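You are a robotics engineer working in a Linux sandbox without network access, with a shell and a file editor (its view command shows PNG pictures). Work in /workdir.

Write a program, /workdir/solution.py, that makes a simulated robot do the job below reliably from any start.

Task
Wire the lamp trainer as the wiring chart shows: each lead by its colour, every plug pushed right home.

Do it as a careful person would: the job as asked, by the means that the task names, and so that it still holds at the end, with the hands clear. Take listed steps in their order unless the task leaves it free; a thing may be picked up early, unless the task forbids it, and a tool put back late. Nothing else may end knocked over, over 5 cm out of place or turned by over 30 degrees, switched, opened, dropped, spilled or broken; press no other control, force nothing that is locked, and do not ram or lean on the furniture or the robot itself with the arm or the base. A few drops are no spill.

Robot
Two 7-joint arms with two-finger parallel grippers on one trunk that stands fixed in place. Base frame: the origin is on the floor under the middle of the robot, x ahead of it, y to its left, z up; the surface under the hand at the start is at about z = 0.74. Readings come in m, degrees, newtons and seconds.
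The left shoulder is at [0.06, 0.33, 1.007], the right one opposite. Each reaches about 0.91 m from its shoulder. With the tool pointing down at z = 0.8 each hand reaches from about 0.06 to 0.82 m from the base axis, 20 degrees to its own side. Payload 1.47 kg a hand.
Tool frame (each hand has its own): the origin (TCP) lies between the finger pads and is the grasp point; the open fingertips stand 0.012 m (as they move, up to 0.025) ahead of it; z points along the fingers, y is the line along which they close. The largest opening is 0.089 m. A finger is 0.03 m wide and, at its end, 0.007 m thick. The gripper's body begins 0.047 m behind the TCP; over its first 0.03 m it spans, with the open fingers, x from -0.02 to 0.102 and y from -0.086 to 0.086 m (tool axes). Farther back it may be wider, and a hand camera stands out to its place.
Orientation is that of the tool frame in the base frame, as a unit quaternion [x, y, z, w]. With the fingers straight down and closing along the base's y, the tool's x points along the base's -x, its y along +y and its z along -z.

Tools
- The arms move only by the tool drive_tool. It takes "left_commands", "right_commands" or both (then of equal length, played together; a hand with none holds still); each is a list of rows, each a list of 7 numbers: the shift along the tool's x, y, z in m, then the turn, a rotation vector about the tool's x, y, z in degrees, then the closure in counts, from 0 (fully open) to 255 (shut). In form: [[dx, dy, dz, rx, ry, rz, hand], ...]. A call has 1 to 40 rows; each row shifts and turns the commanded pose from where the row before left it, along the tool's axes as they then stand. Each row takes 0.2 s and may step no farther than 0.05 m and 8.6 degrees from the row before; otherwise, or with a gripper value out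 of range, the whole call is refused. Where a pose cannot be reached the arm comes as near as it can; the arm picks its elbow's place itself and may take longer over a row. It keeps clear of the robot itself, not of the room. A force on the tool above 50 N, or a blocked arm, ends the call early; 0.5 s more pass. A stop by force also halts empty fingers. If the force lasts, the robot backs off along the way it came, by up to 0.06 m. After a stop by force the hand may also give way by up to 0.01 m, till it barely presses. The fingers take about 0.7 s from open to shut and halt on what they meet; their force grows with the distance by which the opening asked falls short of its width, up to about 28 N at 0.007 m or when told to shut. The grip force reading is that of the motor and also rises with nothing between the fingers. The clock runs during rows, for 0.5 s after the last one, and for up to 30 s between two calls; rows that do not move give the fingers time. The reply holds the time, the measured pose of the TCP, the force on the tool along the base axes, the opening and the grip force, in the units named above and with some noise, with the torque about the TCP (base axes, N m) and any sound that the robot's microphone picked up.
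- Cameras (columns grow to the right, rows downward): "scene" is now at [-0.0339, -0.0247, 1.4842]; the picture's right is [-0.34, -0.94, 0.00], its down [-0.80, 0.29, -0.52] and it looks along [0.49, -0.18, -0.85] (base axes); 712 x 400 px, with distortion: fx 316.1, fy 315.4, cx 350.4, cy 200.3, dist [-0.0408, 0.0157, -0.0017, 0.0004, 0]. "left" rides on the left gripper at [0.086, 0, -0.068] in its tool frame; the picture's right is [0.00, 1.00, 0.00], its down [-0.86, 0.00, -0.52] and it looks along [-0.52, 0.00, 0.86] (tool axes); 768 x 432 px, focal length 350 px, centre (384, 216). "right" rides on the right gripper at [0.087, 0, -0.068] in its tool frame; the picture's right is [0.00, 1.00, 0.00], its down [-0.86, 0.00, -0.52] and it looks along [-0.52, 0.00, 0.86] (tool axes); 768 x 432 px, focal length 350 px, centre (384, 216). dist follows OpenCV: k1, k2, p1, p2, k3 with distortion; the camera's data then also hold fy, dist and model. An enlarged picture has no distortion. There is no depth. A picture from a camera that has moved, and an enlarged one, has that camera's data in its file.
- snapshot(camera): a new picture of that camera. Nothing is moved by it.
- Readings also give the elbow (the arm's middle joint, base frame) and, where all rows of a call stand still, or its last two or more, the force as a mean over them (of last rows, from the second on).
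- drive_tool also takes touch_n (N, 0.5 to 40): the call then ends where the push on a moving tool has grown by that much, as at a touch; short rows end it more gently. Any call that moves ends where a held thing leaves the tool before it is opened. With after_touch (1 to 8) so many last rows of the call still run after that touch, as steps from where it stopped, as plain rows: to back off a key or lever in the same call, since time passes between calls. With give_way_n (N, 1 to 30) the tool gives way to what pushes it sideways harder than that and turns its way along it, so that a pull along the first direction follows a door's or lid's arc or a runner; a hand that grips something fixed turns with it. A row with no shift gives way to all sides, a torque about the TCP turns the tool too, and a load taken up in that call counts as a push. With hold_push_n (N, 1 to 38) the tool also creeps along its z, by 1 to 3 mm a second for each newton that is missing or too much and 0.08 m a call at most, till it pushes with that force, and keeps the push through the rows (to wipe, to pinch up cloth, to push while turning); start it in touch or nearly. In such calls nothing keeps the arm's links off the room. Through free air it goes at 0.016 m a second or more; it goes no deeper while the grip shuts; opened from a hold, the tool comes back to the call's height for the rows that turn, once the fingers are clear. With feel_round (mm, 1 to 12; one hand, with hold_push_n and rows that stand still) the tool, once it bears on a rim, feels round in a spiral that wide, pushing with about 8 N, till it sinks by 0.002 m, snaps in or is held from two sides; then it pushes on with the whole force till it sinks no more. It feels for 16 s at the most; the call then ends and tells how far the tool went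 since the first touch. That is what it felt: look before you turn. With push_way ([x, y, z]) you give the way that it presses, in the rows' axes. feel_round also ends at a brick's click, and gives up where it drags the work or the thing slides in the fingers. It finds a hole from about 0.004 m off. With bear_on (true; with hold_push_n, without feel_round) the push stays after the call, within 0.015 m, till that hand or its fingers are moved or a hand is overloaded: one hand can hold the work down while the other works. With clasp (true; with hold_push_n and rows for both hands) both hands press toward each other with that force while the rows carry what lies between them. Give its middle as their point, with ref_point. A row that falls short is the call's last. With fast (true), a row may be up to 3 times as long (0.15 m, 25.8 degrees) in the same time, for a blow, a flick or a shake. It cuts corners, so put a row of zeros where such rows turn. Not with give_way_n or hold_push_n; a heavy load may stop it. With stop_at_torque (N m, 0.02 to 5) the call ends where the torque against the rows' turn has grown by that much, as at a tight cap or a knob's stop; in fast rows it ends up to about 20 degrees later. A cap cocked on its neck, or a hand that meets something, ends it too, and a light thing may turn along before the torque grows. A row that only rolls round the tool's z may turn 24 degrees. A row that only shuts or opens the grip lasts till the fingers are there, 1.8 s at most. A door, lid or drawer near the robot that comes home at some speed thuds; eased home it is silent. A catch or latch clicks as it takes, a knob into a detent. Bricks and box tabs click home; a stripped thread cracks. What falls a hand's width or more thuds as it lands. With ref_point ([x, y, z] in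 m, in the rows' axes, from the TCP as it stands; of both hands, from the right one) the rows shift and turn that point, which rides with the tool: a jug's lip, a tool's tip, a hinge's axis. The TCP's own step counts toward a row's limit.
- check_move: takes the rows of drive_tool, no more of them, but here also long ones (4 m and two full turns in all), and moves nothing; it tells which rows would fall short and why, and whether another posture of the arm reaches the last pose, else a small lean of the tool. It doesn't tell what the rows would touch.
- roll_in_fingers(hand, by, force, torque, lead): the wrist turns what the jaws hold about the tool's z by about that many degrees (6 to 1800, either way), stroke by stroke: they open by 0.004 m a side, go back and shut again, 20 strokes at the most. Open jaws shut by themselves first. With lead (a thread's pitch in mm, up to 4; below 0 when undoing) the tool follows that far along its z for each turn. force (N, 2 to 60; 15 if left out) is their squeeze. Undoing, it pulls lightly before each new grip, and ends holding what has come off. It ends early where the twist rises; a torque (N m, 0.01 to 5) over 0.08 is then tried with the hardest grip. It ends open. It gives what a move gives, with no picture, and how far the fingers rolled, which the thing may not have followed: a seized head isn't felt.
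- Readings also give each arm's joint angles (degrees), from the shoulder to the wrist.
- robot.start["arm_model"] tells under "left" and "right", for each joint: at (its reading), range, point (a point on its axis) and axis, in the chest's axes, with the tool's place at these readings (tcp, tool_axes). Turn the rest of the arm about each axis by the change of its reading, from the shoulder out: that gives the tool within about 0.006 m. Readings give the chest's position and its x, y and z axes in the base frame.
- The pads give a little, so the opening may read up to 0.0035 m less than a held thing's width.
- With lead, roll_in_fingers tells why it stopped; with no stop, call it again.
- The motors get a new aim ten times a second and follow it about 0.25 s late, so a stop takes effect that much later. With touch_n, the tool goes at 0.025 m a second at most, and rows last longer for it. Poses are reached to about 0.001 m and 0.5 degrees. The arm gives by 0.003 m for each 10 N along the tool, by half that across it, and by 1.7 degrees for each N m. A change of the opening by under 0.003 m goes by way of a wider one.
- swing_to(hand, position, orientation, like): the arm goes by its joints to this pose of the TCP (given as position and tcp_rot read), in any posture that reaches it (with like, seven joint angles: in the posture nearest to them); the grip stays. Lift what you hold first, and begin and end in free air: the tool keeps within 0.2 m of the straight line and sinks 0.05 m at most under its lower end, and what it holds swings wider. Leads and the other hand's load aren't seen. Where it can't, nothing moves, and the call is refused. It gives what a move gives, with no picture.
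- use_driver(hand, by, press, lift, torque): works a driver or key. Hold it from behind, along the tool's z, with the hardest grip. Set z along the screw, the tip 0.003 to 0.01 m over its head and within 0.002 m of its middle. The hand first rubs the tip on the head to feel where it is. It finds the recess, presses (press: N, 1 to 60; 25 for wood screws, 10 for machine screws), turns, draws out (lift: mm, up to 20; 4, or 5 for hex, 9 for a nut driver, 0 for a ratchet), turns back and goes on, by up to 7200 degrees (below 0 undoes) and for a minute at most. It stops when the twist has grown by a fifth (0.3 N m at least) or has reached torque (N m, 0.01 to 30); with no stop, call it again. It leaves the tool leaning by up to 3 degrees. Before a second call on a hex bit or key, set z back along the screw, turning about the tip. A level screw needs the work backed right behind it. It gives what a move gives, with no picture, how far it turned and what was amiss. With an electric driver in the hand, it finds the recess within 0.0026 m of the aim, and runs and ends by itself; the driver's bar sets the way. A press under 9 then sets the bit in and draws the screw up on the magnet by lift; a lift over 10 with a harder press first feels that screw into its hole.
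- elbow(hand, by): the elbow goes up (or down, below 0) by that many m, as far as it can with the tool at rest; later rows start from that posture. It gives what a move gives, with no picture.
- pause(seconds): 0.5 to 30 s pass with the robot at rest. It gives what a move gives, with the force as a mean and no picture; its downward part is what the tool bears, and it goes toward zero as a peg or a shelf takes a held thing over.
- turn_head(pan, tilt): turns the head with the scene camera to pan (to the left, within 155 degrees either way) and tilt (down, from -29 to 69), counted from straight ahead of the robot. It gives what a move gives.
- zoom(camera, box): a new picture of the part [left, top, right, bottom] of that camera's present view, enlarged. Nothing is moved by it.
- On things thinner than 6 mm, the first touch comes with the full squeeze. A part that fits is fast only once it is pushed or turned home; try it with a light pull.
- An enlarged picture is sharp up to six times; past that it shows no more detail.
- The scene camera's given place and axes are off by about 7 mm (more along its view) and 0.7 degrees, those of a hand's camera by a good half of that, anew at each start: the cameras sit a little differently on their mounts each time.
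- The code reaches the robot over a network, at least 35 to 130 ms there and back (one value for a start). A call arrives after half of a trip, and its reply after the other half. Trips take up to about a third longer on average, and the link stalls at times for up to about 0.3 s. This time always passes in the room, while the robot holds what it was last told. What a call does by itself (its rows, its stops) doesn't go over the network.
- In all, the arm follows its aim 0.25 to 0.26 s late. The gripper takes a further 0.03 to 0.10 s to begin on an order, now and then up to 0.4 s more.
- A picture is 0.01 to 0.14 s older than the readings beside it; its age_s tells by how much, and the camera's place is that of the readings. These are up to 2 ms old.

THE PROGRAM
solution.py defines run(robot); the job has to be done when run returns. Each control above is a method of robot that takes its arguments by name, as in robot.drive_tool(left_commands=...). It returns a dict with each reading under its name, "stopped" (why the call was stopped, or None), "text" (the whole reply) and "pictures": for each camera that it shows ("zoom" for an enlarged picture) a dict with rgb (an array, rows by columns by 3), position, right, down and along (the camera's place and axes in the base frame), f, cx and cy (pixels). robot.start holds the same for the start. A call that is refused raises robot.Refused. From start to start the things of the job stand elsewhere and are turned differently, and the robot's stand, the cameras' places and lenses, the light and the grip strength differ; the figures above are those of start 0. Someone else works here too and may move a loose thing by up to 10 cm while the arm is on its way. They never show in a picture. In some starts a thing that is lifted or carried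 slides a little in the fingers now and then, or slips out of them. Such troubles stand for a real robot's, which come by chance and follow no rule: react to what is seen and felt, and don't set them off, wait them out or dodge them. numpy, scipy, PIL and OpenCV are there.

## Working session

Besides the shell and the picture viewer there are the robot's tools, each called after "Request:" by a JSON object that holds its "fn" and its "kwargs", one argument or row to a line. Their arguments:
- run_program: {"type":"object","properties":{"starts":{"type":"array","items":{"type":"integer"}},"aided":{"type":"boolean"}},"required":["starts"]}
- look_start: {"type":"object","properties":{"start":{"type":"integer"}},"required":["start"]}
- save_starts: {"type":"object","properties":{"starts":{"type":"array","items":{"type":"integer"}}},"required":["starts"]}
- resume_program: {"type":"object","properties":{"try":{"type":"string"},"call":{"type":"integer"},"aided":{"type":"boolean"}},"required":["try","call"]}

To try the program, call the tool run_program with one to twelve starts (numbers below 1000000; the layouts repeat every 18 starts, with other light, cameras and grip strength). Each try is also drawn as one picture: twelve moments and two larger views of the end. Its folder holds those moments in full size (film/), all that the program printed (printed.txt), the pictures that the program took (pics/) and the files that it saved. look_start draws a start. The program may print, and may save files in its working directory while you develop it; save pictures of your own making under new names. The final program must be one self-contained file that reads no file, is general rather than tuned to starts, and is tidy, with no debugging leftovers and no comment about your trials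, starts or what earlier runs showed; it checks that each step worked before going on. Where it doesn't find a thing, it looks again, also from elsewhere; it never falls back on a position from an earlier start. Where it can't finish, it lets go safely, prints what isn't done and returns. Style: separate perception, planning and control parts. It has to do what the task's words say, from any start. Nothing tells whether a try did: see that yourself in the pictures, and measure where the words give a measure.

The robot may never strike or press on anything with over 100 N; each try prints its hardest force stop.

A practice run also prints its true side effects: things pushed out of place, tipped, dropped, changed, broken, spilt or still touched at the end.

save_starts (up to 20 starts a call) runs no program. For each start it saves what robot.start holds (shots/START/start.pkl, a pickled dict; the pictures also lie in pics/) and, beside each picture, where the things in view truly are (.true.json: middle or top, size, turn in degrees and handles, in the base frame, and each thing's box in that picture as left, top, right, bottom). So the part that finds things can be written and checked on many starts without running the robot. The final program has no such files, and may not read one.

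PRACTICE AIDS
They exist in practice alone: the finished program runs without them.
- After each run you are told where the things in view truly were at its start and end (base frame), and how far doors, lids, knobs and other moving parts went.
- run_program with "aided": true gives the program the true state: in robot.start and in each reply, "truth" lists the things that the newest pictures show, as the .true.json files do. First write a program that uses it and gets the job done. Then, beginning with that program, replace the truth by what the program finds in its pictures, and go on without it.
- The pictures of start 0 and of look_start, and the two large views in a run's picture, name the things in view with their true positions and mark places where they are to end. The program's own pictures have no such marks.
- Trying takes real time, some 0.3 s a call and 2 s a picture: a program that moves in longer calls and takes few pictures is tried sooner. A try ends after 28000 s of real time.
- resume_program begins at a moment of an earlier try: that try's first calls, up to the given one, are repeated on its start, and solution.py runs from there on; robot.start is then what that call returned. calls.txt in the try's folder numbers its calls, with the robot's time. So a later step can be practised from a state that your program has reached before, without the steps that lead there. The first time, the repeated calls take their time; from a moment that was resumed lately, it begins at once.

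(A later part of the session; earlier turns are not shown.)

```bash
cd /workdir && cat src/c_plan.py
```

```text
# -------------------------------------------------------------------- planning

FINGER_REACH = 0.0254       # from the TCP to the fingertips, near shut
FINGER_HALF_WIDTH = 0.015
FINGER_THICKNESS = 0.007
FIRM_TILT = 12.0            # keeps the gripper's body off the panel with the plug level
STICK_OUT = 0.005           # of the plug's face beyond the fingers
CARRY_HEIGHT = 0.085        # of a carried plug over the table
FIRM_OPENING = 0.021
HOVER = 0.06                # of the hand over its grasp, for a close look
HANG_PITCH = 30.0           # of a held plug while its lead hangs
HANG_OFFSET = 0.075         # of the hanging cable behind the held plug's face
SHOULDER = np.array([0.06, 0.33])


@dataclass(frozen=True)
class Pose:
    """A hand's pose.  With tilt the fingers point along the heading; with roll the hand leans to its right."""

    position: np.ndarray
    heading: float
    tilt: float = 0.0
    roll: float = 0.0

    DOWN = np.diag([-1.0, 1.0, -1.0])

    @property
    def rotation(self):
        return Rotation.from_euler("ZXY", [self.heading, self.roll, -self.tilt], degrees=True).as_matrix() @ self.DOWN

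    @classmethod
    def from_reading(cls, position, quaternion, near_heading):
        turn = Rotation.from_matrix(Rotation.from_quat(quaternion).as_matrix() @ cls.DOWN)
        heading, roll, tilt = turn.as_euler("ZXY", degrees=True)
        return cls(np.array(position, float), near_heading + wrap(heading - near_heading), -tilt, roll)

    def shifted(self, shift):
        return replace(self, position=self.position + shift)

    def at_height(self, z):
        return replace(self, position=np.r_[self.position[:2], z])

    def to_base(self, points):
        return self.position + np.asarray(points) @ self.rotation.T

    def to_tool(self, points):
        return (np.asarray(points) - self.position) @ self.rotation

    def moved_with(self, before, after):
        """The pose that stands to the plug after as this one stands to the plug before."""
        turn = wrap(after.heading - before.heading)
        offset = Rotation.from_euler("z", turn, degrees=True).apply(self.position - before.centre)
        return replace(self, position=after.centre + offset, heading=self.heading + turn)

    def blend(self, other, share):
        mine, theirs = (np.r_[pose.position, pose.heading, pose.tilt, pose.roll] for pose in (self, other))
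        mixed = mine + share * (theirs - mine)
        return Pose(mixed[:3], *mixed[3:])

    def steps_to(self, other, stride, turn):
        angle = abs(other.heading - self.heading) + np.hypot(other.tilt - self.tilt, other.roll - self.roll)
        count = int(max(np.linalg.norm(other.position - self.position) / stride, angle / turn)) + 1
        return [self.blend(other, (index + 1) / count) for index in range(count)]


@dataclass(frozen=True)
class Hold:
    """How a plug sits in the fingers: its face in the tool frame, and the tilt at which it is level."""

    face: np.ndarray
    tilt: float

    @property
    def axis(self):
        return np.array([-np.cos(np.radians(self.tilt)), 0.0, np.sin(np.radians(self.tilt))])

    def pose_for(self, face, heading, roll=0.0, pitch=0.0):
        """The hand's pose that puts the plug's face there."""
        pose = Pose(np.zeros(3), heading, self.tilt + pitch, roll)
        return pose.shifted(face - pose.to_base(self.face))


@dataclass(frozen=True)
class Grasp:
    plug: Plug
    pose: Pose
    opening: float

    def on(self, plug):
        return replace(self, plug=plug, pose=self.pose.moved_with(self.plug, plug))

    @property
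    def hold(self):
        return Hold(self.pose.to_tool(self.plug.point(PLUG_FACE)) * (1, 0, 1), self.pose.tilt)


@dataclass(frozen=True)
class Step:
    """One trip of a hand, for the sake of a socket.

    The plug is taken by the grasp, or without one from the source socket.  The
    place is where it is put down, or where the other end of its lead is to land.
    """

    kind: str
    colour: str
    socket: int
    side: str
    grasp: Grasp = None
    source: int = None
    place: Plug = None

    @property
    def key(self):
        return self.kind, self.colour, self.socket


def hand_heading(side, heading):
    """The heading as this hand gets to it: by turning outward from straight ahead."""
    sign = SIDES[side]
    return sign * ((sign * heading + 50.0) % 360.0 - 50.0)


def park_pose(side):
    return Pose(np.array([0.33, 0.40 * SIDES[side], 1.05]), 40.0 * SIDES[side])


def gripper_points(opening):
    """Points all over the outside of the gripper and its camera, in the tool frame."""
    half = opening / 2
    sections = [(FINGER_REACH, -0.015, 0.015, half + FINGER_THICKNESS), (0.003, -0.015, 0.015, half + 0.016),
                (-0.02, -0.02, 0.02, half + 0.034), (-0.04, -0.02, 0.02, half + 0.051),
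                (-0.075, -0.02, 0.02, half + 0.051), (-0.1, -0.02, 0.02, 0.052), (-0.12, -0.02, 0.02, 0.052),
                (-0.085, -0.038, 0.038, 0.015), (-0.12, -0.038, 0.038, 0.015),
                (-0.047, 0.05, 0.102, 0.03), (-0.09, 0.05, 0.105, 0.03)]
    return np.array([(x, y, z) for z, back, front, width in sections
                     for x in np.linspace(back, front, 3) for y in np.linspace(-width, width, 5)])


def clearance(panel, plugged, grasp):
    """The gripper's distance from the trainer, its lamp and the plugs in it, on its way down to a grasp."""
    points = panel.local(grasp.pose.to_base(gripper_points(grasp.opening)))
    points = np.concatenate([points + UP * rise for rise in np.linspace(0, HOVER, 4)])
    boxes = [((0.0, 0.002 - TRAINER_DEPTH / 2, TRAINER_HEIGHT / 2 - SOCKET_HEIGHT),
              (TRAINER_HALF_WIDTH, TRAINER_DEPTH / 2, TRAINER_HEIGHT / 2)),
             ((LAMP_LATERAL, 0.008, 0.05), (0.01, 0.009, 0.01))]
    boxes += [((socket_lateral(number), 0.022, 0.0), (0.01, 0.022, 0.012)) for number in plugged]
    return min(np.linalg.norm(np.maximum(np.abs(points - middle) - half, 0), axis=1).min() for middle, half in boxes)


def shoulder_distance(points):
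    """How far points are from the upright through the nearer shoulder; close to it the arm meets the trunk."""
    return np.hypot(points[..., 0] - SHOULDER[0], np.abs(points[..., 1]) - SHOULDER[1])


def grounded(pose, opening, table):
    """The pose raised or lowered till the fingertips are just clear of the table."""
    return pose.shifted(UP * (table + 0.001 - pose.to_base(gripper_points(opening))[:, 2].min()))


def firm_grasp(side, plug):
    """The grasp for plugging in: along the plug, with its face just ahead of the fingers."""
    pose = Pose(np.zeros(3), hand_heading(side, plug.heading), FIRM_TILT)
    corner = pose.to_base([-FINGER_HALF_WIDTH, 0.0, FINGER_REACH])
    pose = pose.shifted(plug.point(PLUG_FACE - STICK_OUT) - corner)
    return Grasp(plug, grounded(pose, FIRM_OPENING, plug.centre[2] - PLUG_RADIUS), FIRM_OPENING)


FIRM_HOLD = firm_grasp("left", Plug("", np.zeros(3), 0.0)).hold


def slant_grasps(side, plug):
    """Yields grasps that do for moving a plug, each with how awkward it is."""
    for back, skew, tilt, roll, along in itertools.product((0, 180), (0, -20, 20, -35, 35, -50, 50), (0, 20, 33),
                                                           (0, -8, 8, -13, 13), (-0.003, 0.004, -0.01)):
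        opening = 0.02 + 0.0004 * abs(skew)
        pose = Pose(np.zeros(3), hand_heading(side, plug.heading + back + skew), tilt, roll)
        pinch = pose.to_base([FINGER_HALF_WIDTH * tilt / 45, 0.0, FINGER_REACH - 0.002])
        pose = grounded(pose.shifted(plug.point(along) - pinch), opening, plug.centre[2] - PLUG_RADIUS)
        awkward = abs(pose.heading) / 12 + abs(skew) + 0.3 * tilt + 1.5 * abs(roll) + 1500 * abs(along + 0.003)
        yield awkward, Grasp(plug, pose, opening)


def socket_pose(panel, hold, number, out, up=0.0):
    """The hand's pose with the plug's face this far in front of a socket; it leans away from the lamp."""
    beside = socket_lateral(number) - LAMP_LATERAL
    roll = -18.0 * np.sign(beside) if abs(beside) < 0.04 else 0.0
    return hold.pose_for(panel.point(socket_lateral(number), out, up), panel.heading, roll)


def turning_pose(panel, start):
    """The pose over a grasp at which the hand may turn without touching the trainer."""
    lifted = start.at_height(max(start.position[2], panel.table + CARRY_HEIGHT + FINGER_REACH))
    return lifted.shifted(panel.axes[1] * max(0.0, 0.1 - panel.local(lifted.position)[1]))


def approach_path(panel, hold, number):
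    """Down to a stand-off in front of a socket."""
    rise = CARRY_HEIGHT - SOCKET_HEIGHT
    return [socket_pose(panel, hold, number, out, up) for out, up in ((0.07, rise), (0.036, rise), (0.036, 0.0))]


def carry_path(panel, hold, start, number):
    turning = turning_pose(panel, start)
    return [start.at_height(turning.position[2]), turning] + approach_path(panel, hold, number)


def draw_out_paths(panel, hold, side, start, number, landing):
    """One path draws a lead out from under the others till it hangs free; one lays it from the landing to the socket."""
    def pose(place, height, turn, pitch):
        return hold.pose_for(panel.on_table(*place, height), panel.heading + turn, pitch=pitch)

    lifted = start.shifted(UP * 0.05)
    lateral, out, _ = panel.local(lifted.position)
    sign = SIDES[side]
    outside = sign * max(sign * lateral + 0.04, 0.24) if sign * lateral > 0.1 else lateral
    hanging = CABLE_LENGTH + 0.115
    drawing = [lifted, hold.pose_for(panel.on_table(outside, max(out, 0.11), 0.16), start.heading, pitch=10.0),
               pose((outside, 0.12), hanging, 30.0 * sign, HANG_PITCH)]
    touch_down = panel.local(landing.point(PLUG_TIP))[:2] - (0.0, HANG_OFFSET)
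    way = (socket_lateral(number), 0.07) - touch_down
    laying = [pose(touch_down, hanging, 0.0, HANG_PITCH)]
    for angle in np.radians([5.0, 25.0, 45.0, 65.0]):
        laying.append(pose(touch_down + way * np.sin(angle) ** 1.3, 0.04 + (CABLE_LENGTH + 0.02) * np.cos(angle),
                           0.0, HANG_PITCH * np.cos(angle)))
    return drawing, laying + approach_path(panel, hold, number)


def calibration_poses(panel, side):
    """Poses that show the socket row to a hand's camera from different sides."""
    sign = SIDES[side]
    for lateral, turn, tilt, roll, out, up in ((0.0, 0, 25, 0, 0.17, 0.10), (0.03, 40, 8, 0, 0.13, 0.08),
                                               (0.0, 10, -10, -18, 0.11, 0.10), (-0.03, -30, 15, 15, 0.12, 0.07),
                                               (0.05, 0, 12, 0, 0.07, 0.045)):
        heading = panel.heading + sign * turn
        yield Pose(panel.point(sign * lateral, 0.0, up) - out * direction(heading), heading, tilt, sign * roll)


class Planner:
    """Proposes steps for the table as it lies now, the best first.

    The left ends go in from right to left, then the right ends from left to right:
    so no cable comes to lie on a plug that is still to be taken.  A lead that would
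    have to cross back over the others waits, and is then drawn out from under them.
    """

    def __init__(self, wiring, plugged, table, loose, reaches):
        self.wiring, self.plugged, self.table, self.loose, self.reaches = wiring, plugged, table, loose, reaches
        self.panel = table.panel
        self.cables = {colour: table.lead_points(colour) for colour in COLOURS}

    def steps(self):
        middle = max(low for low, _ in self.wiring.values())
        early = [(numbers, colour) for colour, numbers in self.wiring.items() if numbers[1] > middle]
        late = [colour for colour, numbers in self.wiring.items() if numbers[1] < middle]
        ends = sorted(((low, colour) for (low, _), colour in early), reverse=True)
        ends += sorted((high, colour) for (_, high), colour in early)
        yield from self.steps_for([(number, colour) for number, colour in ends if number not in self.plugged])
        for colour in late:
            if len(self.empty(colour)) == 2:
                yield from self.layings(colour)
            yield from self.steps_for([(number, colour) for number in self.empty(colour)])

    def empty(self, colour):
        return [number for number in self.wiring[colour] if number not in self.plugged]

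    def plug_for(self, colour, number):
        """The loose plug that belongs in this socket, or None unless all of its lead's are in sight."""
        plugs = sorted(self.loose[colour], key=lambda plug: -self.panel.local(plug.centre)[0])
        return plugs[self.empty(colour).index(number)] if len(plugs) == len(self.empty(colour)) else None

    def steps_for(self, ends):
        for number, colour in ends:
            plug = self.plug_for(colour, number)
            if plug is None:
                yield Step("look for", colour, number, "left")
            else:
                yield from self.pluggings(plug, number, tidy=True)
                yield from self.moves(plug, number)
            if len(self.empty(colour)) == 2 and (plug is None or self.panel.local(plug.centre)[1] < 0.07):
                yield from self.layings(colour)
        for number, colour in ends:
            yield from self.layings(colour)
            if self.plug_for(colour, number) is not None:
                yield from self.pluggings(self.plug_for(colour, number), number, tidy=False)

    @staticmethod
    def hands_for(plug):
        """The hand on the plug's side first, unless it would have to turn much farther."""
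        return sorted(SIDES, key=lambda side: abs(hand_heading(side, plug.heading)) - 300 * SIDES[side] * plug.centre[1])

    def obstacles(self, plug, own_reach=0.0):
        """Points on top of all that lies on the table, without this plug and its cable within own_reach."""
        own = self.cables[plug.colour]
        along, across = plug.local(own)
        own = own[(np.hypot(along, across) > own_reach) & ((np.abs(across) > 0.01) | (np.abs(along + 0.01) > 0.035))]
        parts = [own] + [points for colour, points in self.cables.items() if colour != plug.colour]
        for other in itertools.chain(*self.loose.values()):
            if not other.same_as(plug):
                body = other.point(np.arange(-0.018, PLUG_FACE, 0.002)[:, None], span(0.004, 0.002)[None, :])
                pin = other.point(np.arange(PLUG_FACE, PLUG_TIP + 0.002, 0.001)[:, None], span(0.001, 0.002)[None, :])
                parts += [body.reshape(-1, 3) + UP * PLUG_RADIUS, pin.reshape(-1, 3) + UP * CABLE_RADIUS]
        points = np.concatenate(parts)
        along, across = plug.local(points)
        return points[(np.abs(across) > 0.008) | (np.abs(along + 0.004) > 0.016)]

    @staticmethod
    def under_fingers(grasp, obstacles):
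        """How many of the obstacles' points the fingers would come down on or sweep."""
        x, y, z = grasp.pose.to_tool(obstacles).T
        return int(np.sum((np.abs(x) < FINGER_HALF_WIDTH + 0.001) & (z < FINGER_REACH)
                          & (np.abs(y) < grasp.opening / 2 + FINGER_THICKNESS + 0.001)))

    def has_room(self, grasp, margin=0.002):
        """Whether the gripper keeps off the trainer and above whatever stands beside it."""
        body = gripper_points(grasp.opening)
        points = grasp.pose.to_base(body[body[:, 2] < 0])
        lateral, out, up = self.panel.local(points).T
        low = (up + SOCKET_HEIGHT < 0.065) & (np.abs(lateral) > TRAINER_HALF_WIDTH + 0.08) & (out < 0.15)
        return (self.table.inset(points)[low] > 0).all() and clearance(self.panel, self.plugged, grasp) > margin

    def firm_grasps(self, plug, tidy=True):
        """Yields the hands that have room for a firm grasp; with tidy, only where nothing lies at the plug."""
        obstacles = self.obstacles(plug)
        along, across = plug.local(obstacles)
        crossing = np.sum((np.abs(along) < PLUG_TIP - 0.004) & (np.abs(across) < 0.012))
        for side in self.hands_for(plug):
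            grasp = firm_grasp(side, plug)
            if self.has_room(grasp, 0.003) and not (tidy and max(crossing, self.under_fingers(grasp, obstacles)) > 4):
                yield side, grasp

    def reaches_from(self, side, start, path):
        return self.reaches(side, [start.shifted(UP * 0.14), start] + path)

    def pluggings(self, plug, number, tidy):
        for side, grasp in self.firm_grasps(plug, tidy):
            if self.reaches_from(side, grasp.pose, carry_path(self.panel, grasp.hold, grasp.pose, number)):
                yield Step("plug in" if tidy else "fish out", plug.colour, number, side, grasp)
                return

    def roominess(self, plugs, obstacles):
        """Per plug, the least distance of its body from the obstacles, the table's edge and the arms' bases."""
        points = np.array([plug.point(np.array([-0.02, 0.0, 0.02])) for plug in plugs])
        distances = cKDTree(obstacles[:, :2]).query(points[..., :2])[0] if len(obstacles) else np.inf
        return np.minimum(distances, np.minimum(self.table.inset(points) - 0.015, shoulder_distance(points) - 0.16)).min(axis=1)

    def free_places(self, plug):
        """Yields places nearby where a plug could be taken firmly, the nearest and freest first."""
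        places = [Plug(plug.colour, plug.point(along, across), wrap(plug.heading + turn))
                  for along in span(0.12, 0.015) for across in span(0.12, 0.015) for turn in span(75, 25)]
        for number in set(self.wiring[plug.colour]) & set(self.plugged):
            tether = self.panel.point(socket_lateral(number), PLUG_FACE - PLUG_TAIL)
            longest = max(CABLE_LENGTH - 0.04, np.linalg.norm(plug.point(PLUG_TAIL) - tether))
            places = [place for place in places if np.linalg.norm(place.point(PLUG_TAIL) - tether) <= longest]
        rooms = self.roominess(places, self.obstacles(plug, own_reach=0.06))
        costs = [np.linalg.norm(place.centre - plug.centre) + 0.0006 * abs(wrap(place.heading - plug.heading))
                 + 0.5 * max(0.0, -plug.local(place.centre)[0]) + 10 * max(0.0, 0.028 - room)
                 for place, room in zip(places, rooms)]
        for index in np.argsort(costs):
            place = places[index]
            if rooms[index] > 0 and np.linalg.norm(place.centre - plug.centre) > 0.025:
                if self.has_room(firm_grasp(self.hands_for(place)[0], place), 0.02):
                    yield place

    def moves(self, plug, number):
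        """Proposes to move a plug that is hard to take to a better place."""
        places = list(itertools.islice(self.free_places(plug), 12))
        obstacles = self.obstacles(plug)
        obstacles = obstacles[np.linalg.norm(obstacles - plug.centre, axis=1) < 0.06]
        for side in self.hands_for(plug):
            rated = sorted(slant_grasps(side, plug), key=lambda pair: pair[0] + 8 * self.under_fingers(pair[1], obstacles))
            grasps = (grasp for _, grasp in rated
                      if shoulder_distance(grasp.pose.to_base([0.0, 0.0, -0.2])) > 0.18 and self.has_room(grasp))
            for grasp in itertools.islice(grasps, 0, 30, 3):
                place = next((place for place in places if self.has_room(grasp.on(place), 0.004)), None)
                if place is not None and self.reaches_from(side, grasp.pose, [grasp.on(place).pose]):
                    yield Step("move", plug.colour, number, side, grasp, place=place)
                    return

    def landings(self, colour):
        """For each of a lead's sockets, the best place for the far plug to land; the better socket first."""
        obstacles = np.concatenate([points for other, points in self.cables.items() if other != colour])
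        best = []
        for number in self.wiring[colour]:
            tether = self.panel.on_table(socket_lateral(number), PLUG_FACE - PLUG_TAIL)
            places = [Plug(colour, tether + reach * direction(heading), wrap(heading))
                      for reach in (0.36, 0.34, 0.32, 0.3) for heading in self.panel.heading + 180 + span(72, 3)]
            merits = np.minimum(self.roominess(places, obstacles), self.roominess(places, []) - 0.015)
            merits = np.minimum(merits, 0.04) - 0.00005 * np.arange(len(places))
            best.append((merits.max(), number, places[np.argmax(merits)]))
        return [(number, place) for _, number, place in sorted(best, key=lambda option: -option[0])]

    def layings(self, colour):
        """Proposes to draw a lead out by either end, and to lay it down again on top of the others."""
        plugs = sorted(self.loose[colour], key=lambda plug: -abs(self.panel.local(plug.centre)[0] + SOCKET_PITCH / 2))
        landings = self.landings(colour)
        if len(self.empty(colour)) == 2:
            for plug in plugs:
                for side, grasp in self.firm_grasps(plug):
                    yield from self.first_laying(side, colour, grasp, None, landings)
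                yield from self.moves(plug, self.wiring[colour][plug is not plugs[0]])
        for number in set(self.wiring[colour]) & set(self.plugged):
            for side in sorted(SIDES, key=lambda side: -SIDES[side] * socket_lateral(number)):
                yield from self.first_laying(side, colour, None, number, landings)

    def first_laying(self, side, colour, grasp, source, landings):
        hold = grasp.hold if grasp else FIRM_HOLD
        start = grasp.pose if grasp else socket_pose(self.panel, hold, source, 0.036)
        for number, landing in landings:
            if self.reaches_from(side, start, sum(draw_out_paths(self.panel, hold, side, start, number, landing), [])):
                yield Step("lay anew", colour, number, side, grasp, source, landing)
                return
```

```bash
cd /workdir && cat src/d_ctl.py && cat src/e_job.py
```

```text
# --------------------------------------------------------------------- control

SHUT = 255
PARK_JOINTS = (35.0, -48.0, -25.0, 135.0, -18.0, 87.0, -125.0)
HAND_CAMERA = np.array([0.0865, 0.0, -0.0678])
HAND_CAMERA_AXES = np.array([[0.0, 1.0, 0.0], [-0.856, 0.0, -0.517], [-0.517, 0.0, 0.856]])


class Setback(Exception):
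    """A step did not work; the job goes on from a new look at the table."""


class Arm:
    """Moves one hand through poses and keeps its latest readings."""

    def __init__(self, robot, side):
        self.robot, self.side = robot, side
        self.reply = robot.start
        self.grip = 0
        self.aim = park_pose(side)
        self.aim = self.pose

    def reading(self, name):
        return self.reply[f"{self.side}_{name}"]

    @property
    def pose(self):
        return Pose.from_reading(self.reading("position"), self.reading("tcp_rot"), self.aim.heading)

    @property
    def holds_plug(self):
        return self.grip == SHUT and 0.008 < self.reading("width") < 0.0145

    def heard(self, sound):
        return any("heard" in line and sound in line for line in self.reply["text"].splitlines())

    def rows(self, path, stride, turn):
        rows, before = [], self.aim
        for goal in path:
            for pose in before.steps_to(goal, stride, turn):
                twist = Rotation.from_matrix(before.rotation.T @ pose.rotation).as_rotvec(degrees=True)
                rows.append([*map(float, before.to_tool(pose.position)), *map(float, twist), self.grip])
                before = pose
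        return rows

    def still(self, count):
        return [[0.0] * 6 + [self.grip]] * count

    def drive(self, rows, **options):
        for first in range(0, len(rows), 40):
            self.reply = self.robot.drive_tool(**{f"{self.side}_commands": rows[first:first + 40]}, **options)
            if self.reply["stopped"]:
                break
        return self.reply["stopped"]

    def is_at(self, pose, distance, angle):
        turn = np.degrees(Rotation.from_matrix(self.pose.rotation.T @ pose.rotation).magnitude())
        return np.linalg.norm(self.pose.position - pose.position) < distance and turn < angle

    def follow(self, path, stride=0.04, rest=0, **options):
        """Goes through the poses; tells whether the hand got to the last one."""
        goal = path[-1]
        for _ in range(2):
            stopped = self.drive(self.rows(path, stride, 8.4) + self.still(rest), **options)
            self.aim, path = goal, [goal]
            arrived = not stopped and self.is_at(goal, 0.006, 2.5)
            if not arrived or (rest and not self.is_at(goal, 0.0018, 0.8)):
                self.aim = self.pose
            if arrived or stopped or not self.is_at(goal, 0.04, 8.0):
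                break
        return arrived

    def move(self, *path, **options):
        if not self.follow(path, **options):
            raise Setback(f"the {self.side} hand was held up: {self.reply['stopped'] or 'out of reach'}")

    def place(self, pose, tolerance=0.0006):
        """Goes to a pose close by and trims what error is left."""
        self.move(pose, stride=0.012, rest=3)
        for _ in range(3):
            error = pose.position - self.pose.position
            if np.abs(error).max() <= tolerance:
                break
            self.move(replace(pose, position=self.aim.position + np.where(np.abs(error) > tolerance, error, 0.0)), rest=2)

    def lower(self, pose):
        """Goes down gently; tells how far above the pose the hand came to rest."""
        self.follow([pose], touch_n=5, rest=2)
        return self.pose.position[2] - pose.position[2]

    def can_follow(self, path):
        try:
            reply = self.robot.check_move(**{f"{self.side}_commands": self.rows(path, 0.4, 50.0)})
        except self.robot.Refused:
            return False
        return "fall short" not in reply["text"]

    def set_opening(self, opening):
        """Sets the opening for the moves to come."""
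        self.grip = int(round(245 - opening / 0.000392))

    def release(self):
        self.set_opening(FIRM_OPENING + 0.003)
        self.drive(self.still(2))

    def shut(self):
        self.grip = SHUT
        self.drive(self.still(2))

    def push(self, way, force, **options):
        """Presses along a way given in the tool's axes."""
        self.drive(self.still(4), hold_push_n=force, push_way=[float(part) for part in way], **options)
        self.aim = self.pose

    def retreat(self):
        """Draws the fingers back along their length."""
        self.follow([self.aim.shifted(self.aim.rotation @ [0.0, 0.0, -0.05])], stride=0.02)

    def park(self):
        """Goes up and aside, out of the head camera's view, and into the usual posture."""
        goal = park_pose(self.side)
        if not self.is_at(goal, 0.01, 5.0):
            self.follow([self.aim.at_height(max(self.aim.position[2], 0.93)), goal], stride=0.049, rest=1)
        if np.abs(np.array(self.reading("joint angles")) - PARK_JOINTS).max() > 25 or not self.is_at(goal, 0.01, 5.0):
            try:
                self.reply = self.robot.swing_to(hand=self.side, position=goal.position.tolist(), like=list(PARK_JOINTS),
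                                                 orientation=Rotation.from_matrix(goal.rotation).as_quat().tolist())
            except self.robot.Refused:
                return
            self.aim = goal
            self.aim = self.pose


class Eyes:
    """Takes pictures of given places.  A hand camera's place is taken from the hand's reading, which is the truer."""

    def __init__(self, robot):
        self.robot = robot
        self.scene = robot.start["pictures"]["scene"]

    def turn_head(self, pan, tilt):
        self.robot.turn_head(pan=pan, tilt=tilt)
        self.scene = self.robot.snapshot(camera="scene")["pictures"]["scene"]

    def zoom(self, camera, view, points):
        """An enlarged picture of the part of the view that holds these points."""
        size = np.array(view.rgb.shape[1::-1], float)
        pixels = np.clip(view.project(points).reshape(-1, 2), 0, size)
        extent = size * np.clip(np.max(np.ptp(pixels, axis=0) / size), 1 / 6, 0.995)
        corner = np.clip((pixels.min(axis=0) + pixels.max(axis=0) - extent) / 2, 0.1, size - extent - 0.1)
        return self.robot.zoom(camera=camera, box=[*map(float, corner), *map(float, corner + extent)])["pictures"]["zoom"]

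    def scene_zoom(self, points):
        return self.zoom("scene", View(self.scene), points)

    def hand_picture(self, arm):
        return {**self.robot.snapshot(camera=arm.side)["pictures"][arm.side], "position": arm.pose.to_base(HAND_CAMERA)}

    def hand_zoom(self, arm, points):
        position = arm.pose.to_base(HAND_CAMERA)
        axes = dict(zip(("right", "down", "along"), HAND_CAMERA_AXES @ arm.pose.rotation.T))
        whole = View({**self.robot.start["pictures"][arm.side], **axes, "position": position})
        return {**self.zoom(arm.side, whole, points), "position": position}


def box_corners(middle, half):
    return middle + half * np.array(list(itertools.product((-1, 1), repeat=3)))


class Job:
    """Carries the work out, one plug at a time, looking before and after each step."""

    MOST_STEPS = 70
    PLUG_FITS = 0.45

    def __init__(self, robot):
        self.arms = {side: Arm(robot, side) for side in SIDES}
        self.eyes = Eyes(robot)
        self.calibration = None
        self.wiring = None
        self.plugged = {}           # socket: colour
        self.doubtful = set()       # sockets whose plug was not heard to go home
        self.gaps = {}              # socket: how far its plug is seen to stand off
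        self.close_looks = []       # what the hands' cameras saw since a lead was last moved
        self.put_back = None        # where the held plug goes if its step fails
        self.tries = Counter()

    @property
    def panel(self):
        return self.calibration.panel

    # ----- looking

    def find_trainer(self):
        for pan, tilt in ((0.0, 50.0), (-20.0, 52.0), (20.0, 52.0), (0.0, 40.0)):
            self.eyes.turn_head(pan, tilt)
            bench = box_corners(np.array([0.5, 0.0, ROUGH_TABLE + 0.05]), [0.18, 0.42, 0.05])
            panel = find_panel(View(self.eyes.scene_zoom(bench)))
            if panel is not None:
                self.calibration = Calibration(panel)
                if self.calibration.add("scene", self.eyes.scene_zoom(panel.point([[-0.28], [0.28]], 0.0, [-0.05, 0.05])), 0.008) >= 6:
                    return
        raise Setback("the trainer's sockets were not found")

    def find_wiring(self):
        for half_width, top in ((0.35, 0.3), (0.25, 0.25), (0.5, 0.35)):
            chart = self.panel.point([[-half_width], [half_width]], -0.25, [0.0, top])
            self.wiring = self.wiring or read_chart(self.eyes.scene_zoom(chart)["rgb"])
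            if self.wiring:
                return
        for arm in self.arms.values():
            arm.follow([Pose(self.panel.point(0.0, 0.08, 0.26), self.panel.heading, 35.0)], rest=3)
            self.wiring = read_chart(np.ascontiguousarray(self.eyes.hand_picture(arm)["rgb"][::-1, ::-1]))
            arm.park()
            if self.wiring:
                return
        raise Setback("the wiring chart could not be read")

    def calibrate(self, arm):
        found = 0
        for index in range(5):
            if arm.follow([list(calibration_poses(self.panel, arm.side))[index]], stride=0.049, rest=3):
                found += self.calibration.add(arm.side, self.eyes.hand_picture(arm), 0.008 if found > 2 else 0.022)
        arm.park()
        if found < 6:
            raise Setback(f"the {arm.side} hand's camera did not find the sockets")

    def check_sockets(self):
        """Sees how far each plug stands off its socket, and forgets those that have come out."""
        self.gaps = {}
        for half in (SOCKETS[:5], SOCKETS[5:]):
            if set(half) & set(self.plugged):
                corners = self.panel.point(socket_lateral(np.array([[half[0] - 0.5], [half[-1] + 0.5]])), [0.0, 0.05])
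                view = self.calibration.view("scene", self.eyes.scene_zoom(corners))
                for number in set(half) & set(self.plugged):
                    gap, score = seat_gap(view, self.panel, number, self.plugged[number])
                    note('seat', number, round(gap * 1000, 2), round(score, 2))
                    if score < 0.2:
                        del self.plugged[number]
                    else:
                        self.gaps[number] = gap

    def survey(self):
        """A planner for the table as the head camera, and any close looks, show it."""
        picture = self.eyes.scene_zoom(self.panel.on_table([[-0.46], [0.38]], [-0.08, 0.34]))
        table = TableMap(self.calibration.view("scene", picture), self.panel, (-0.5, 0.42), (-0.12, 0.42))
        loose = {}
        for colour, numbers in self.wiring.items():
            plugs = [plug for plug in self.close_looks if plug.colour == colour and plug.score > self.PLUG_FITS]
            plugs += [plug for plug in table.plugs(colour) if not any(plug.same_as(seen) for seen in self.close_looks)]
            loose[colour] = plugs[:len(set(numbers) - set(self.plugged))]
        return Planner(self.wiring, self.plugged, table, loose, lambda side, path: self.arms[side].can_follow(path))

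    def remember(self, plug):
        self.close_looks = [seen for seen in self.close_looks if not seen.same_as(plug)] + [plug]

    def look_for(self, colour):
        """Looks down on the table with each hand's camera."""
        for side, arm in self.arms.items():
            lateral = 0.16 * SIDES[side] - 0.03
            if arm.follow([Pose(self.panel.on_table(lateral, 0.17, 0.25), self.panel.heading, -20.0)], rest=3):
                view = self.calibration.view(side, self.eyes.hand_picture(arm))
                for plug in TableMap(view, self.panel, (lateral - 0.3, lateral + 0.3), (-0.1, 0.4)).plugs(colour):
                    self.remember(plug)
            arm.park()

    def look_closely(self, arm, plug):
        picture = self.eyes.hand_zoom(arm, box_corners(plug.centre, [0.04, 0.04, 0.0]))
        seen = locate_plug(self.calibration.view(arm.side, picture), plug)
        note('look', plug.colour, (1000 * np.array(plug.local(seen.centre))).round(1), round(wrap(seen.heading - plug.heading)), round(seen.score, 2))
        self.remember(replace(plug, score=0.0))
        if seen.score <= self.PLUG_FITS:
            raise Setback(f"the {plug.colour} plug is not where it was seen")
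        self.remember(seen)
        return seen

    def slide(self, arm, hold, colour):
        centre = arm.pose.to_base(hold.face - PLUG_FACE * hold.axis)
        view = self.calibration.view(arm.side, self.eyes.hand_zoom(arm, box_corners(centre, 0.025)))
        return slide_in_fingers(view, colour, centre, arm.pose.rotation @ hold.axis)

    # ----- taking and putting down

    def pick(self, arm, grasp):
        """Takes a plug from the table; gives the grasp as it turned out."""
        arm.set_opening(grasp.opening)
        arm.move(grasp.pose.shifted(UP * 0.14), grasp.pose.shifted(UP * HOVER), stride=0.049, rest=4)
        seen = self.look_closely(arm, grasp.plug)
        if abs(wrap(seen.heading - grasp.plug.heading)) > 15 or clearance(self.panel, self.plugged, grasp.on(seen)) < 0.001:
            raise Setback(f"the {seen.colour} plug lies otherwise than it seemed")
        grasp = grasp.on(seen)
        arm.place(grasp.pose.shifted(UP * 0.018), tolerance=0.001)
        high = arm.lower(arm.aim.shifted(UP * (grasp.pose.position[2] - arm.pose.position[2])))
        note('down', (1000 * (arm.pose.position - grasp.pose.position)).round(1), arm.reply['stopped'] and 'touch')
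        if arm.pose.position[2] - grasp.pose.position[2] > 0.005:
            raise Setback(f"something lies under the fingers at the {seen.colour} plug")
        self.close_looks, self.put_back = [], arm.aim
        arm.shut()
        if not arm.holds_plug:
            raise Setback(f"the grip on the {seen.colour} plug is {arm.reading('width')} m wide")
        return replace(grasp, pose=arm.pose)

    def take_in_socket(self, arm, number):
        """Grips a plug that sits in its socket."""
        out = max(self.gaps.get(number, 0.0), 0.0) + 0.001
        arm.set_opening(FIRM_OPENING + 0.003)
        arm.move(socket_pose(self.panel, FIRM_HOLD, number, 0.07, 0.1), stride=0.049)
        pose = socket_pose(self.panel, FIRM_HOLD, number, out)
        arm.place(pose.shifted(pose.rotation @ [0.0, 0.0, -0.03]))
        if arm.lower(pose) > 0.004:
            raise Setback(f"something is in the way at socket {number}")
        self.close_looks, self.put_back = [], None
        arm.shut()
        if not arm.holds_plug:
            raise Setback(f"no plug was gripped at socket {number}")

    def put_down(self, arm, pose):
        arm.move(pose.shifted(UP * 0.012), stride=0.02)
        arm.lower(pose)
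        arm.release()
        self.put_back = None

    def let_go(self, arm):
        """After a setback: puts a held plug back on the table and frees the fingers."""
        if self.put_back is not None and arm.holds_plug:
            off_panel = arm.aim.shifted(self.panel.axes[1] * max(0.0, 0.06 - self.panel.local(arm.aim.position)[1]))
            over = turning_pose(self.panel, self.put_back)
            if arm.follow([off_panel, turning_pose(self.panel, off_panel), over, self.put_back.at_height(over.position[2]),
                           self.put_back.shifted(UP * 0.012)], stride=0.03):
                arm.lower(self.put_back)
        if arm.grip == SHUT:
            arm.release()
        self.put_back = None
        arm.retreat()

    # ----- the steps

    def move_plug(self, arm, step):
        grasp = self.pick(arm, step.grasp)
        arm.move(arm.aim.shifted(UP * 0.012), stride=0.012)
        self.put_down(arm, grasp.on(step.place).pose)
        arm.retreat()

    def insert(self, arm, hold, step):
        """From the stand-off into the socket, and lets go there."""
        slide = self.slide(arm, hold, step.colour)
        note('slide', round(slide * 1000, 1), arm.reading('width'))
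        if abs(slide) > 0.0035 or not arm.holds_plug:
            raise Setback(f"the {step.colour} plug has slid in the fingers")
        arm.place(socket_pose(self.panel, hold, step.socket, PLUG_TIP - PLUG_FACE + 0.007))
        arm.push(hold.axis, 15.0, feel_round=5.0)
        snapped = arm.heard("snap")
        gap = self.panel.local(arm.pose.to_base(hold.face))[1]
        note('push', step.socket, snapped, (1000 * (self.panel.local(arm.pose.to_base(hold.face)) - (socket_lateral(step.socket), 0, 0))).round(1), (arm.reply['stopped'] or '')[:90])
        if not snapped and gap > 0.008:
            raise Setback(f"the {step.colour} plug did not go into socket {step.socket}")
        self.plugged[step.socket] = step.colour
        if not snapped:
            self.doubtful.add(step.socket)
        self.put_back = None
        arm.release()
        arm.retreat()

    def plug_in(self, arm, step):
        hold = self.pick(arm, step.grasp).hold
        arm.move(*carry_path(self.panel, hold, arm.aim, step.socket), stride=0.03, rest=3)
        self.insert(arm, hold, step)

    def lay_anew(self, arm, step):
        if step.grasp is None:
            hold = FIRM_HOLD
            self.take_in_socket(arm, step.source)
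            del self.plugged[step.source]
            self.put_back = firm_grasp(arm.side, Plug(step.colour, self.panel.on_table(socket_lateral(step.source), 0.12),
                                                      self.panel.heading + 45 * SIDES[arm.side])).pose
            arm.move(arm.aim.shifted(self.panel.axes[1] * 0.035), stride=0.007)
        else:
            hold = self.pick(arm, step.grasp).hold
        drawing, laying = draw_out_paths(self.panel, hold, arm.side, arm.aim, step.socket, step.place)
        arm.move(*drawing[:-1], stride=0.02)
        arm.move(drawing[-1], touch_n=4)
        arm.move(laying[0], stride=0.02, rest=10)
        peek(self, 'hang')
        arm.move(*laying[1:], stride=0.025, rest=3)
        self.insert(arm, hold, step)

    def press_home(self, arm, step):
        self.take_in_socket(arm, step.socket)
        arm.push(FIRM_HOLD.axis, 20.0)
        note('press', step.socket, arm.heard('snap'), (1000 * (self.panel.local(arm.pose.to_base(FIRM_HOLD.face)) - (socket_lateral(step.socket), 0, 0))).round(1))
        self.doubtful.discard(step.socket)
        arm.release()
        arm.retreat()

    # ----- the whole

    def not_home(self):
        return [number for number in sorted(self.plugged) if number in self.doubtful or self.gaps.get(number, 0.0) > 0.0015]

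    def next_step(self):
        """The best step that has not been tried too often; when all have, they get another chance."""
        presses = [Step("press home", self.plugged[number], number, "left" if socket_lateral(number) > 0 else "right")
                   for number in self.not_home()]
        planner = self.survey()
        for patience in (3, 6):
            for step in itertools.chain(presses, planner.steps()):
                if self.tries[step.key] < (patience // 3 if step.kind == "look for" else patience):
                    return step
        return None

    def work(self):
        for arm in self.arms.values():
            arm.set_opening(FIRM_OPENING)
            arm.park()
        self.find_trainer()
        self.find_wiring()
        for arm in self.arms.values():
            self.calibrate(arm)
        actions = {"plug in": self.plug_in, "fish out": self.plug_in, "move": self.move_plug, "lay anew": self.lay_anew,
                   "press home": self.press_home, "look for": lambda arm, step: self.look_for(step.colour)}
        for _ in range(self.MOST_STEPS):
            step = self.next_step()
            if step is None:
                break
            self.tries[step.key] += 1
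            note('--', step, self)
            arm = self.arms[step.side]
            try:
                actions[step.kind](arm, step)
            except Setback as trouble:
                print(f"Setback: {trouble}.")
                self.let_go(arm)
            arm.park()
            self.check_sockets()

    def report(self):
        undone = [f"the {colour} lead is not in socket {number}" for colour, numbers in (self.wiring or {}).items()
                  for number in numbers if number not in self.plugged]
        undone += [f"the plug in socket {number} may not be right home" for number in self.not_home()]
        if self.wiring is None:
            undone = ["no lead is plugged in"]
        print(f"Not done: {'; '.join(undone)}." if undone else "Wired as the chart shows.")


def run(robot):
    job = Job(robot)
    try:
        job.work()
    except (Setback, robot.Refused) as trouble:
        print(f"Giving up: {trouble}.")
        for arm in job.arms.values():
            if arm.grip == SHUT:
                job.let_go(arm)
            arm.park()
    job.report()
```

```bash
cd /workdir && ls; ls dev; ls runs 2>/dev/null | tail -30; cat dev/notes.py; cat dev/an.py; cat dev/rec.py; cat dev/build.py
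```

```text
dev
pics
py
runs
shots
solution.py
src
src_v1
start0
tmp
an.py
build.py
e1.py
e2.py
e3.py
e4.py
lib0.py
m1.py
m2.py
mont.py
notes.py
q1.py
q2.py
q3.py
q4.py
q5.py
q6.py
q7.py
q8.py
rec.py
seats.py
sol.py
t1.py
t2.py
t3.py
t4.py
util.py
004_start2
005_start2
006_start2
007_start2
008_start12
008_start14
008_start15
008_start16
008_start3
008_start4
008_start5
008_start9
009_start12
009_start14
009_start2
009_start3
009_start4
009_start8
010_start0
010_start1
010_start10
010_start11
010_start13
010_start14
010_start4
010_start5
010_start6
010_start7
010_start8
010_start9
import sys,re,glob
for a in sys.argv[1:]:
    d=glob.glob('runs/'+a)[0]; print('==',d); line=''
    for l in open(d+'/notes.txt'):
        l=l.rstrip()
        if ' seat ' in l: continue
        l=l.replace('stopped in row','stop').replace('; the commanded pose is now the measured one','').replace(': it sank and bears again, or is held from two sides','').replace(' None','').replace('np.float64','')
        l=re.sub(r'stop \d+ \((left|right) hand\)(; the comm\S*.*)?','',l); l=re.sub(r'  +',' ',l)
        if '] --' in l: print(line); line=l
        else: line+=' |'+(l[:170] if 'Setback' in l or 'sound' in l or 'short' in l else l.split(']',1)[1][:110])
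    print(line)
from util import *
from sol import *
import json,os
def rload(d):
    L=pickle.load(open(d+'/log.pkl','rb'))
    fs=[f for f in sorted(glob.glob(d+'/pics/*.png'),key=lambda f:int(os.path.basename(f).split('_')[0])) if '/000_' not in f]
    E=[e for e in L if e['pictures']]
    if len(fs)!=len(E): print('picture count',len(fs),len(E))
    for e,f in zip(E,fs): e['file']=f
    return {e['n']:e for e in L}
def pic(d,e):
    c=list(e['pictures'])[0]; p=dict(e['pictures'][c]); p['rgb']=cv2.imread(e['file'])[...,::-1].copy(); return p
def panel(e): return Panel(e['cal'][0],e['cal'][1])
def view(d,e): return View(pic(d,e),e['cal'][2][e['kw']['camera']])
def pose(e,s): return Pose.from_reading(e[s+'_position'],e[s+'_tcp_rot'],90*SIDES[s])
def extra(e): return [l[:200] for l in e['text'].split('\n') if not l.startswith(('clock','left_','right_','chest','head pan')) and 'allow' not in l]
def show(d,a,b):
    L=rload(d)
    for n in range(a,min(b,len(L))+1):
        e=L[n]; s='left' if ('left_commands' in e['kw'] or e['kw'].get('hand')=='left') else 'right'
        if 'clock' in e and s+'_position' in e:
            p=pose(e,s); P=panel(e) if 'cal' in e else None
            print(n,e['name'],'/'.join(e['who'][1:4][::-1]),s[0],len(e['kw'].get(s+'_commands',[])),e['clock'],(P.local(p.position)*1000).round(1) if P else p.position,np.round([p.heading,p.tilt,p.roll],1),'F',e[s+'_force'],'w',e[s+'_width'],'J',np.round(e[s+'_joint angles']).astype(int).tolist(),extra(e))
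        else: print(n,e['name'],extra(e) if e['name']=='check_move' else '')
def surveys(d): return [e for e in rload(d).values() if e['name']=='zoom' and 'survey' in e['who']]
if __name__=='__main__':
    import sys; show(glob.glob('runs/'+sys.argv[1])[0],int(sys.argv[2]),int(sys.argv[3]))


import pickle, traceback, sys, os, time
np.set_printoptions(suppress=True, linewidth=200, precision=4)
_run = run
class Rec:
    def __init__(s, robot):
        s.r = robot; s.start = robot.start; s.Refused = robot.Refused; s.log = []; s.job = None; s.clock = 0
    def __getattr__(s, name):
        def call(**kw):
            r = getattr(s.r, name)(**kw)
            f = sys._getframe(1); who = []
            while f and len(who) < 7:
                who.append(f.f_code.co_name)
                if isinstance(f.f_locals.get('self'), Job): s.job = f.f_locals['self']
                f = f.f_back
            e = {k: v for k, v in r.items() if k != 'pictures'}
            s.clock = r.get('clock', s.clock)
            e.update(name=name, kw=kw, who=who, n=len(s.log) + 1,
                     pictures={c: {k: v for k, v in p.items() if k != 'rgb'} for c, p in r.get('pictures', {}).items()})
            j = s.job
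            if j is not None and j.calibration is not None:
                e['cal'] = (j.panel.centre, j.panel.heading, dict(j.calibration.mounts)); e['plugged'] = dict(j.plugged)
            s.log.append(e)
            odd = [l for l in r['text'].split('\n') if 'heard' in l and 'snap' not in l]
            if odd: note('sound', who[2:5], odd)
            if name == 'check_move' and 'fall short' in r['text']: note('short', r['text'][:150])
            return r
        return call
def peek(job, what):
    job.eyes.scene_zoom(job.panel.on_table([[-0.46], [0.38]], [-0.08, 0.34]))
def run(robot):
    rec = Rec(robot); out = open('notes.txt', 'w'); import builtins
    def nt(*a):
        if a[0] == '--':
            st, P = a[1], a[2].panel
            w = lambda p: p and ((P.local(p.centre)[:2] * 1000).round().astype(int).tolist(), round(wrap(p.heading - P.heading)), round(p.score, 2))
            a = ('--', st.kind, st.colour, st.socket, st.side, st.grasp and w(st.grasp.plug), st.source, w(st.place),
                 st.grasp and np.round([st.grasp.pose.heading - P.heading, st.grasp.pose.tilt, st.grasp.pose.roll]).tolist(), 't', rec.clock)
        builtins.print('[%d]' % len(rec.log), *a, file=out, flush=True)
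    def pr(*a, **k):
        nt(*a); builtins.print('[%d]' % len(rec.log), ' '.join(map(str, a))[:130])
    globals()['print'] = pr; globals()['note'] = nt
    try: _run(rec)
    except Exception: traceback.print_exc(file=out); builtins.print(traceback.format_exc()[-600:])
    finally:
        pickle.dump(rec.log, open('log.pkl', 'wb')); out.close()
import sys,glob,re
src=''.join(open(f).read() for f in sorted(glob.glob('/workdir/src/[a-y]_*.py')))
open('/workdir/dev/sol.py','w').write(src+'\ndef note(*a): pass\n')
if len(sys.argv)>1:
    if sys.argv[1]=='final': src=''.join(l for l in src.splitlines(True) if not re.match(r'\s*(note|peek)\(',l))
    extra=''.join(open('/workdir/dev/'+f).read() for f in sys.argv[1:] if f!='final')
    open('/workdir/solution.py','w').write(src.rstrip('\n')+'\n'+extra)
```

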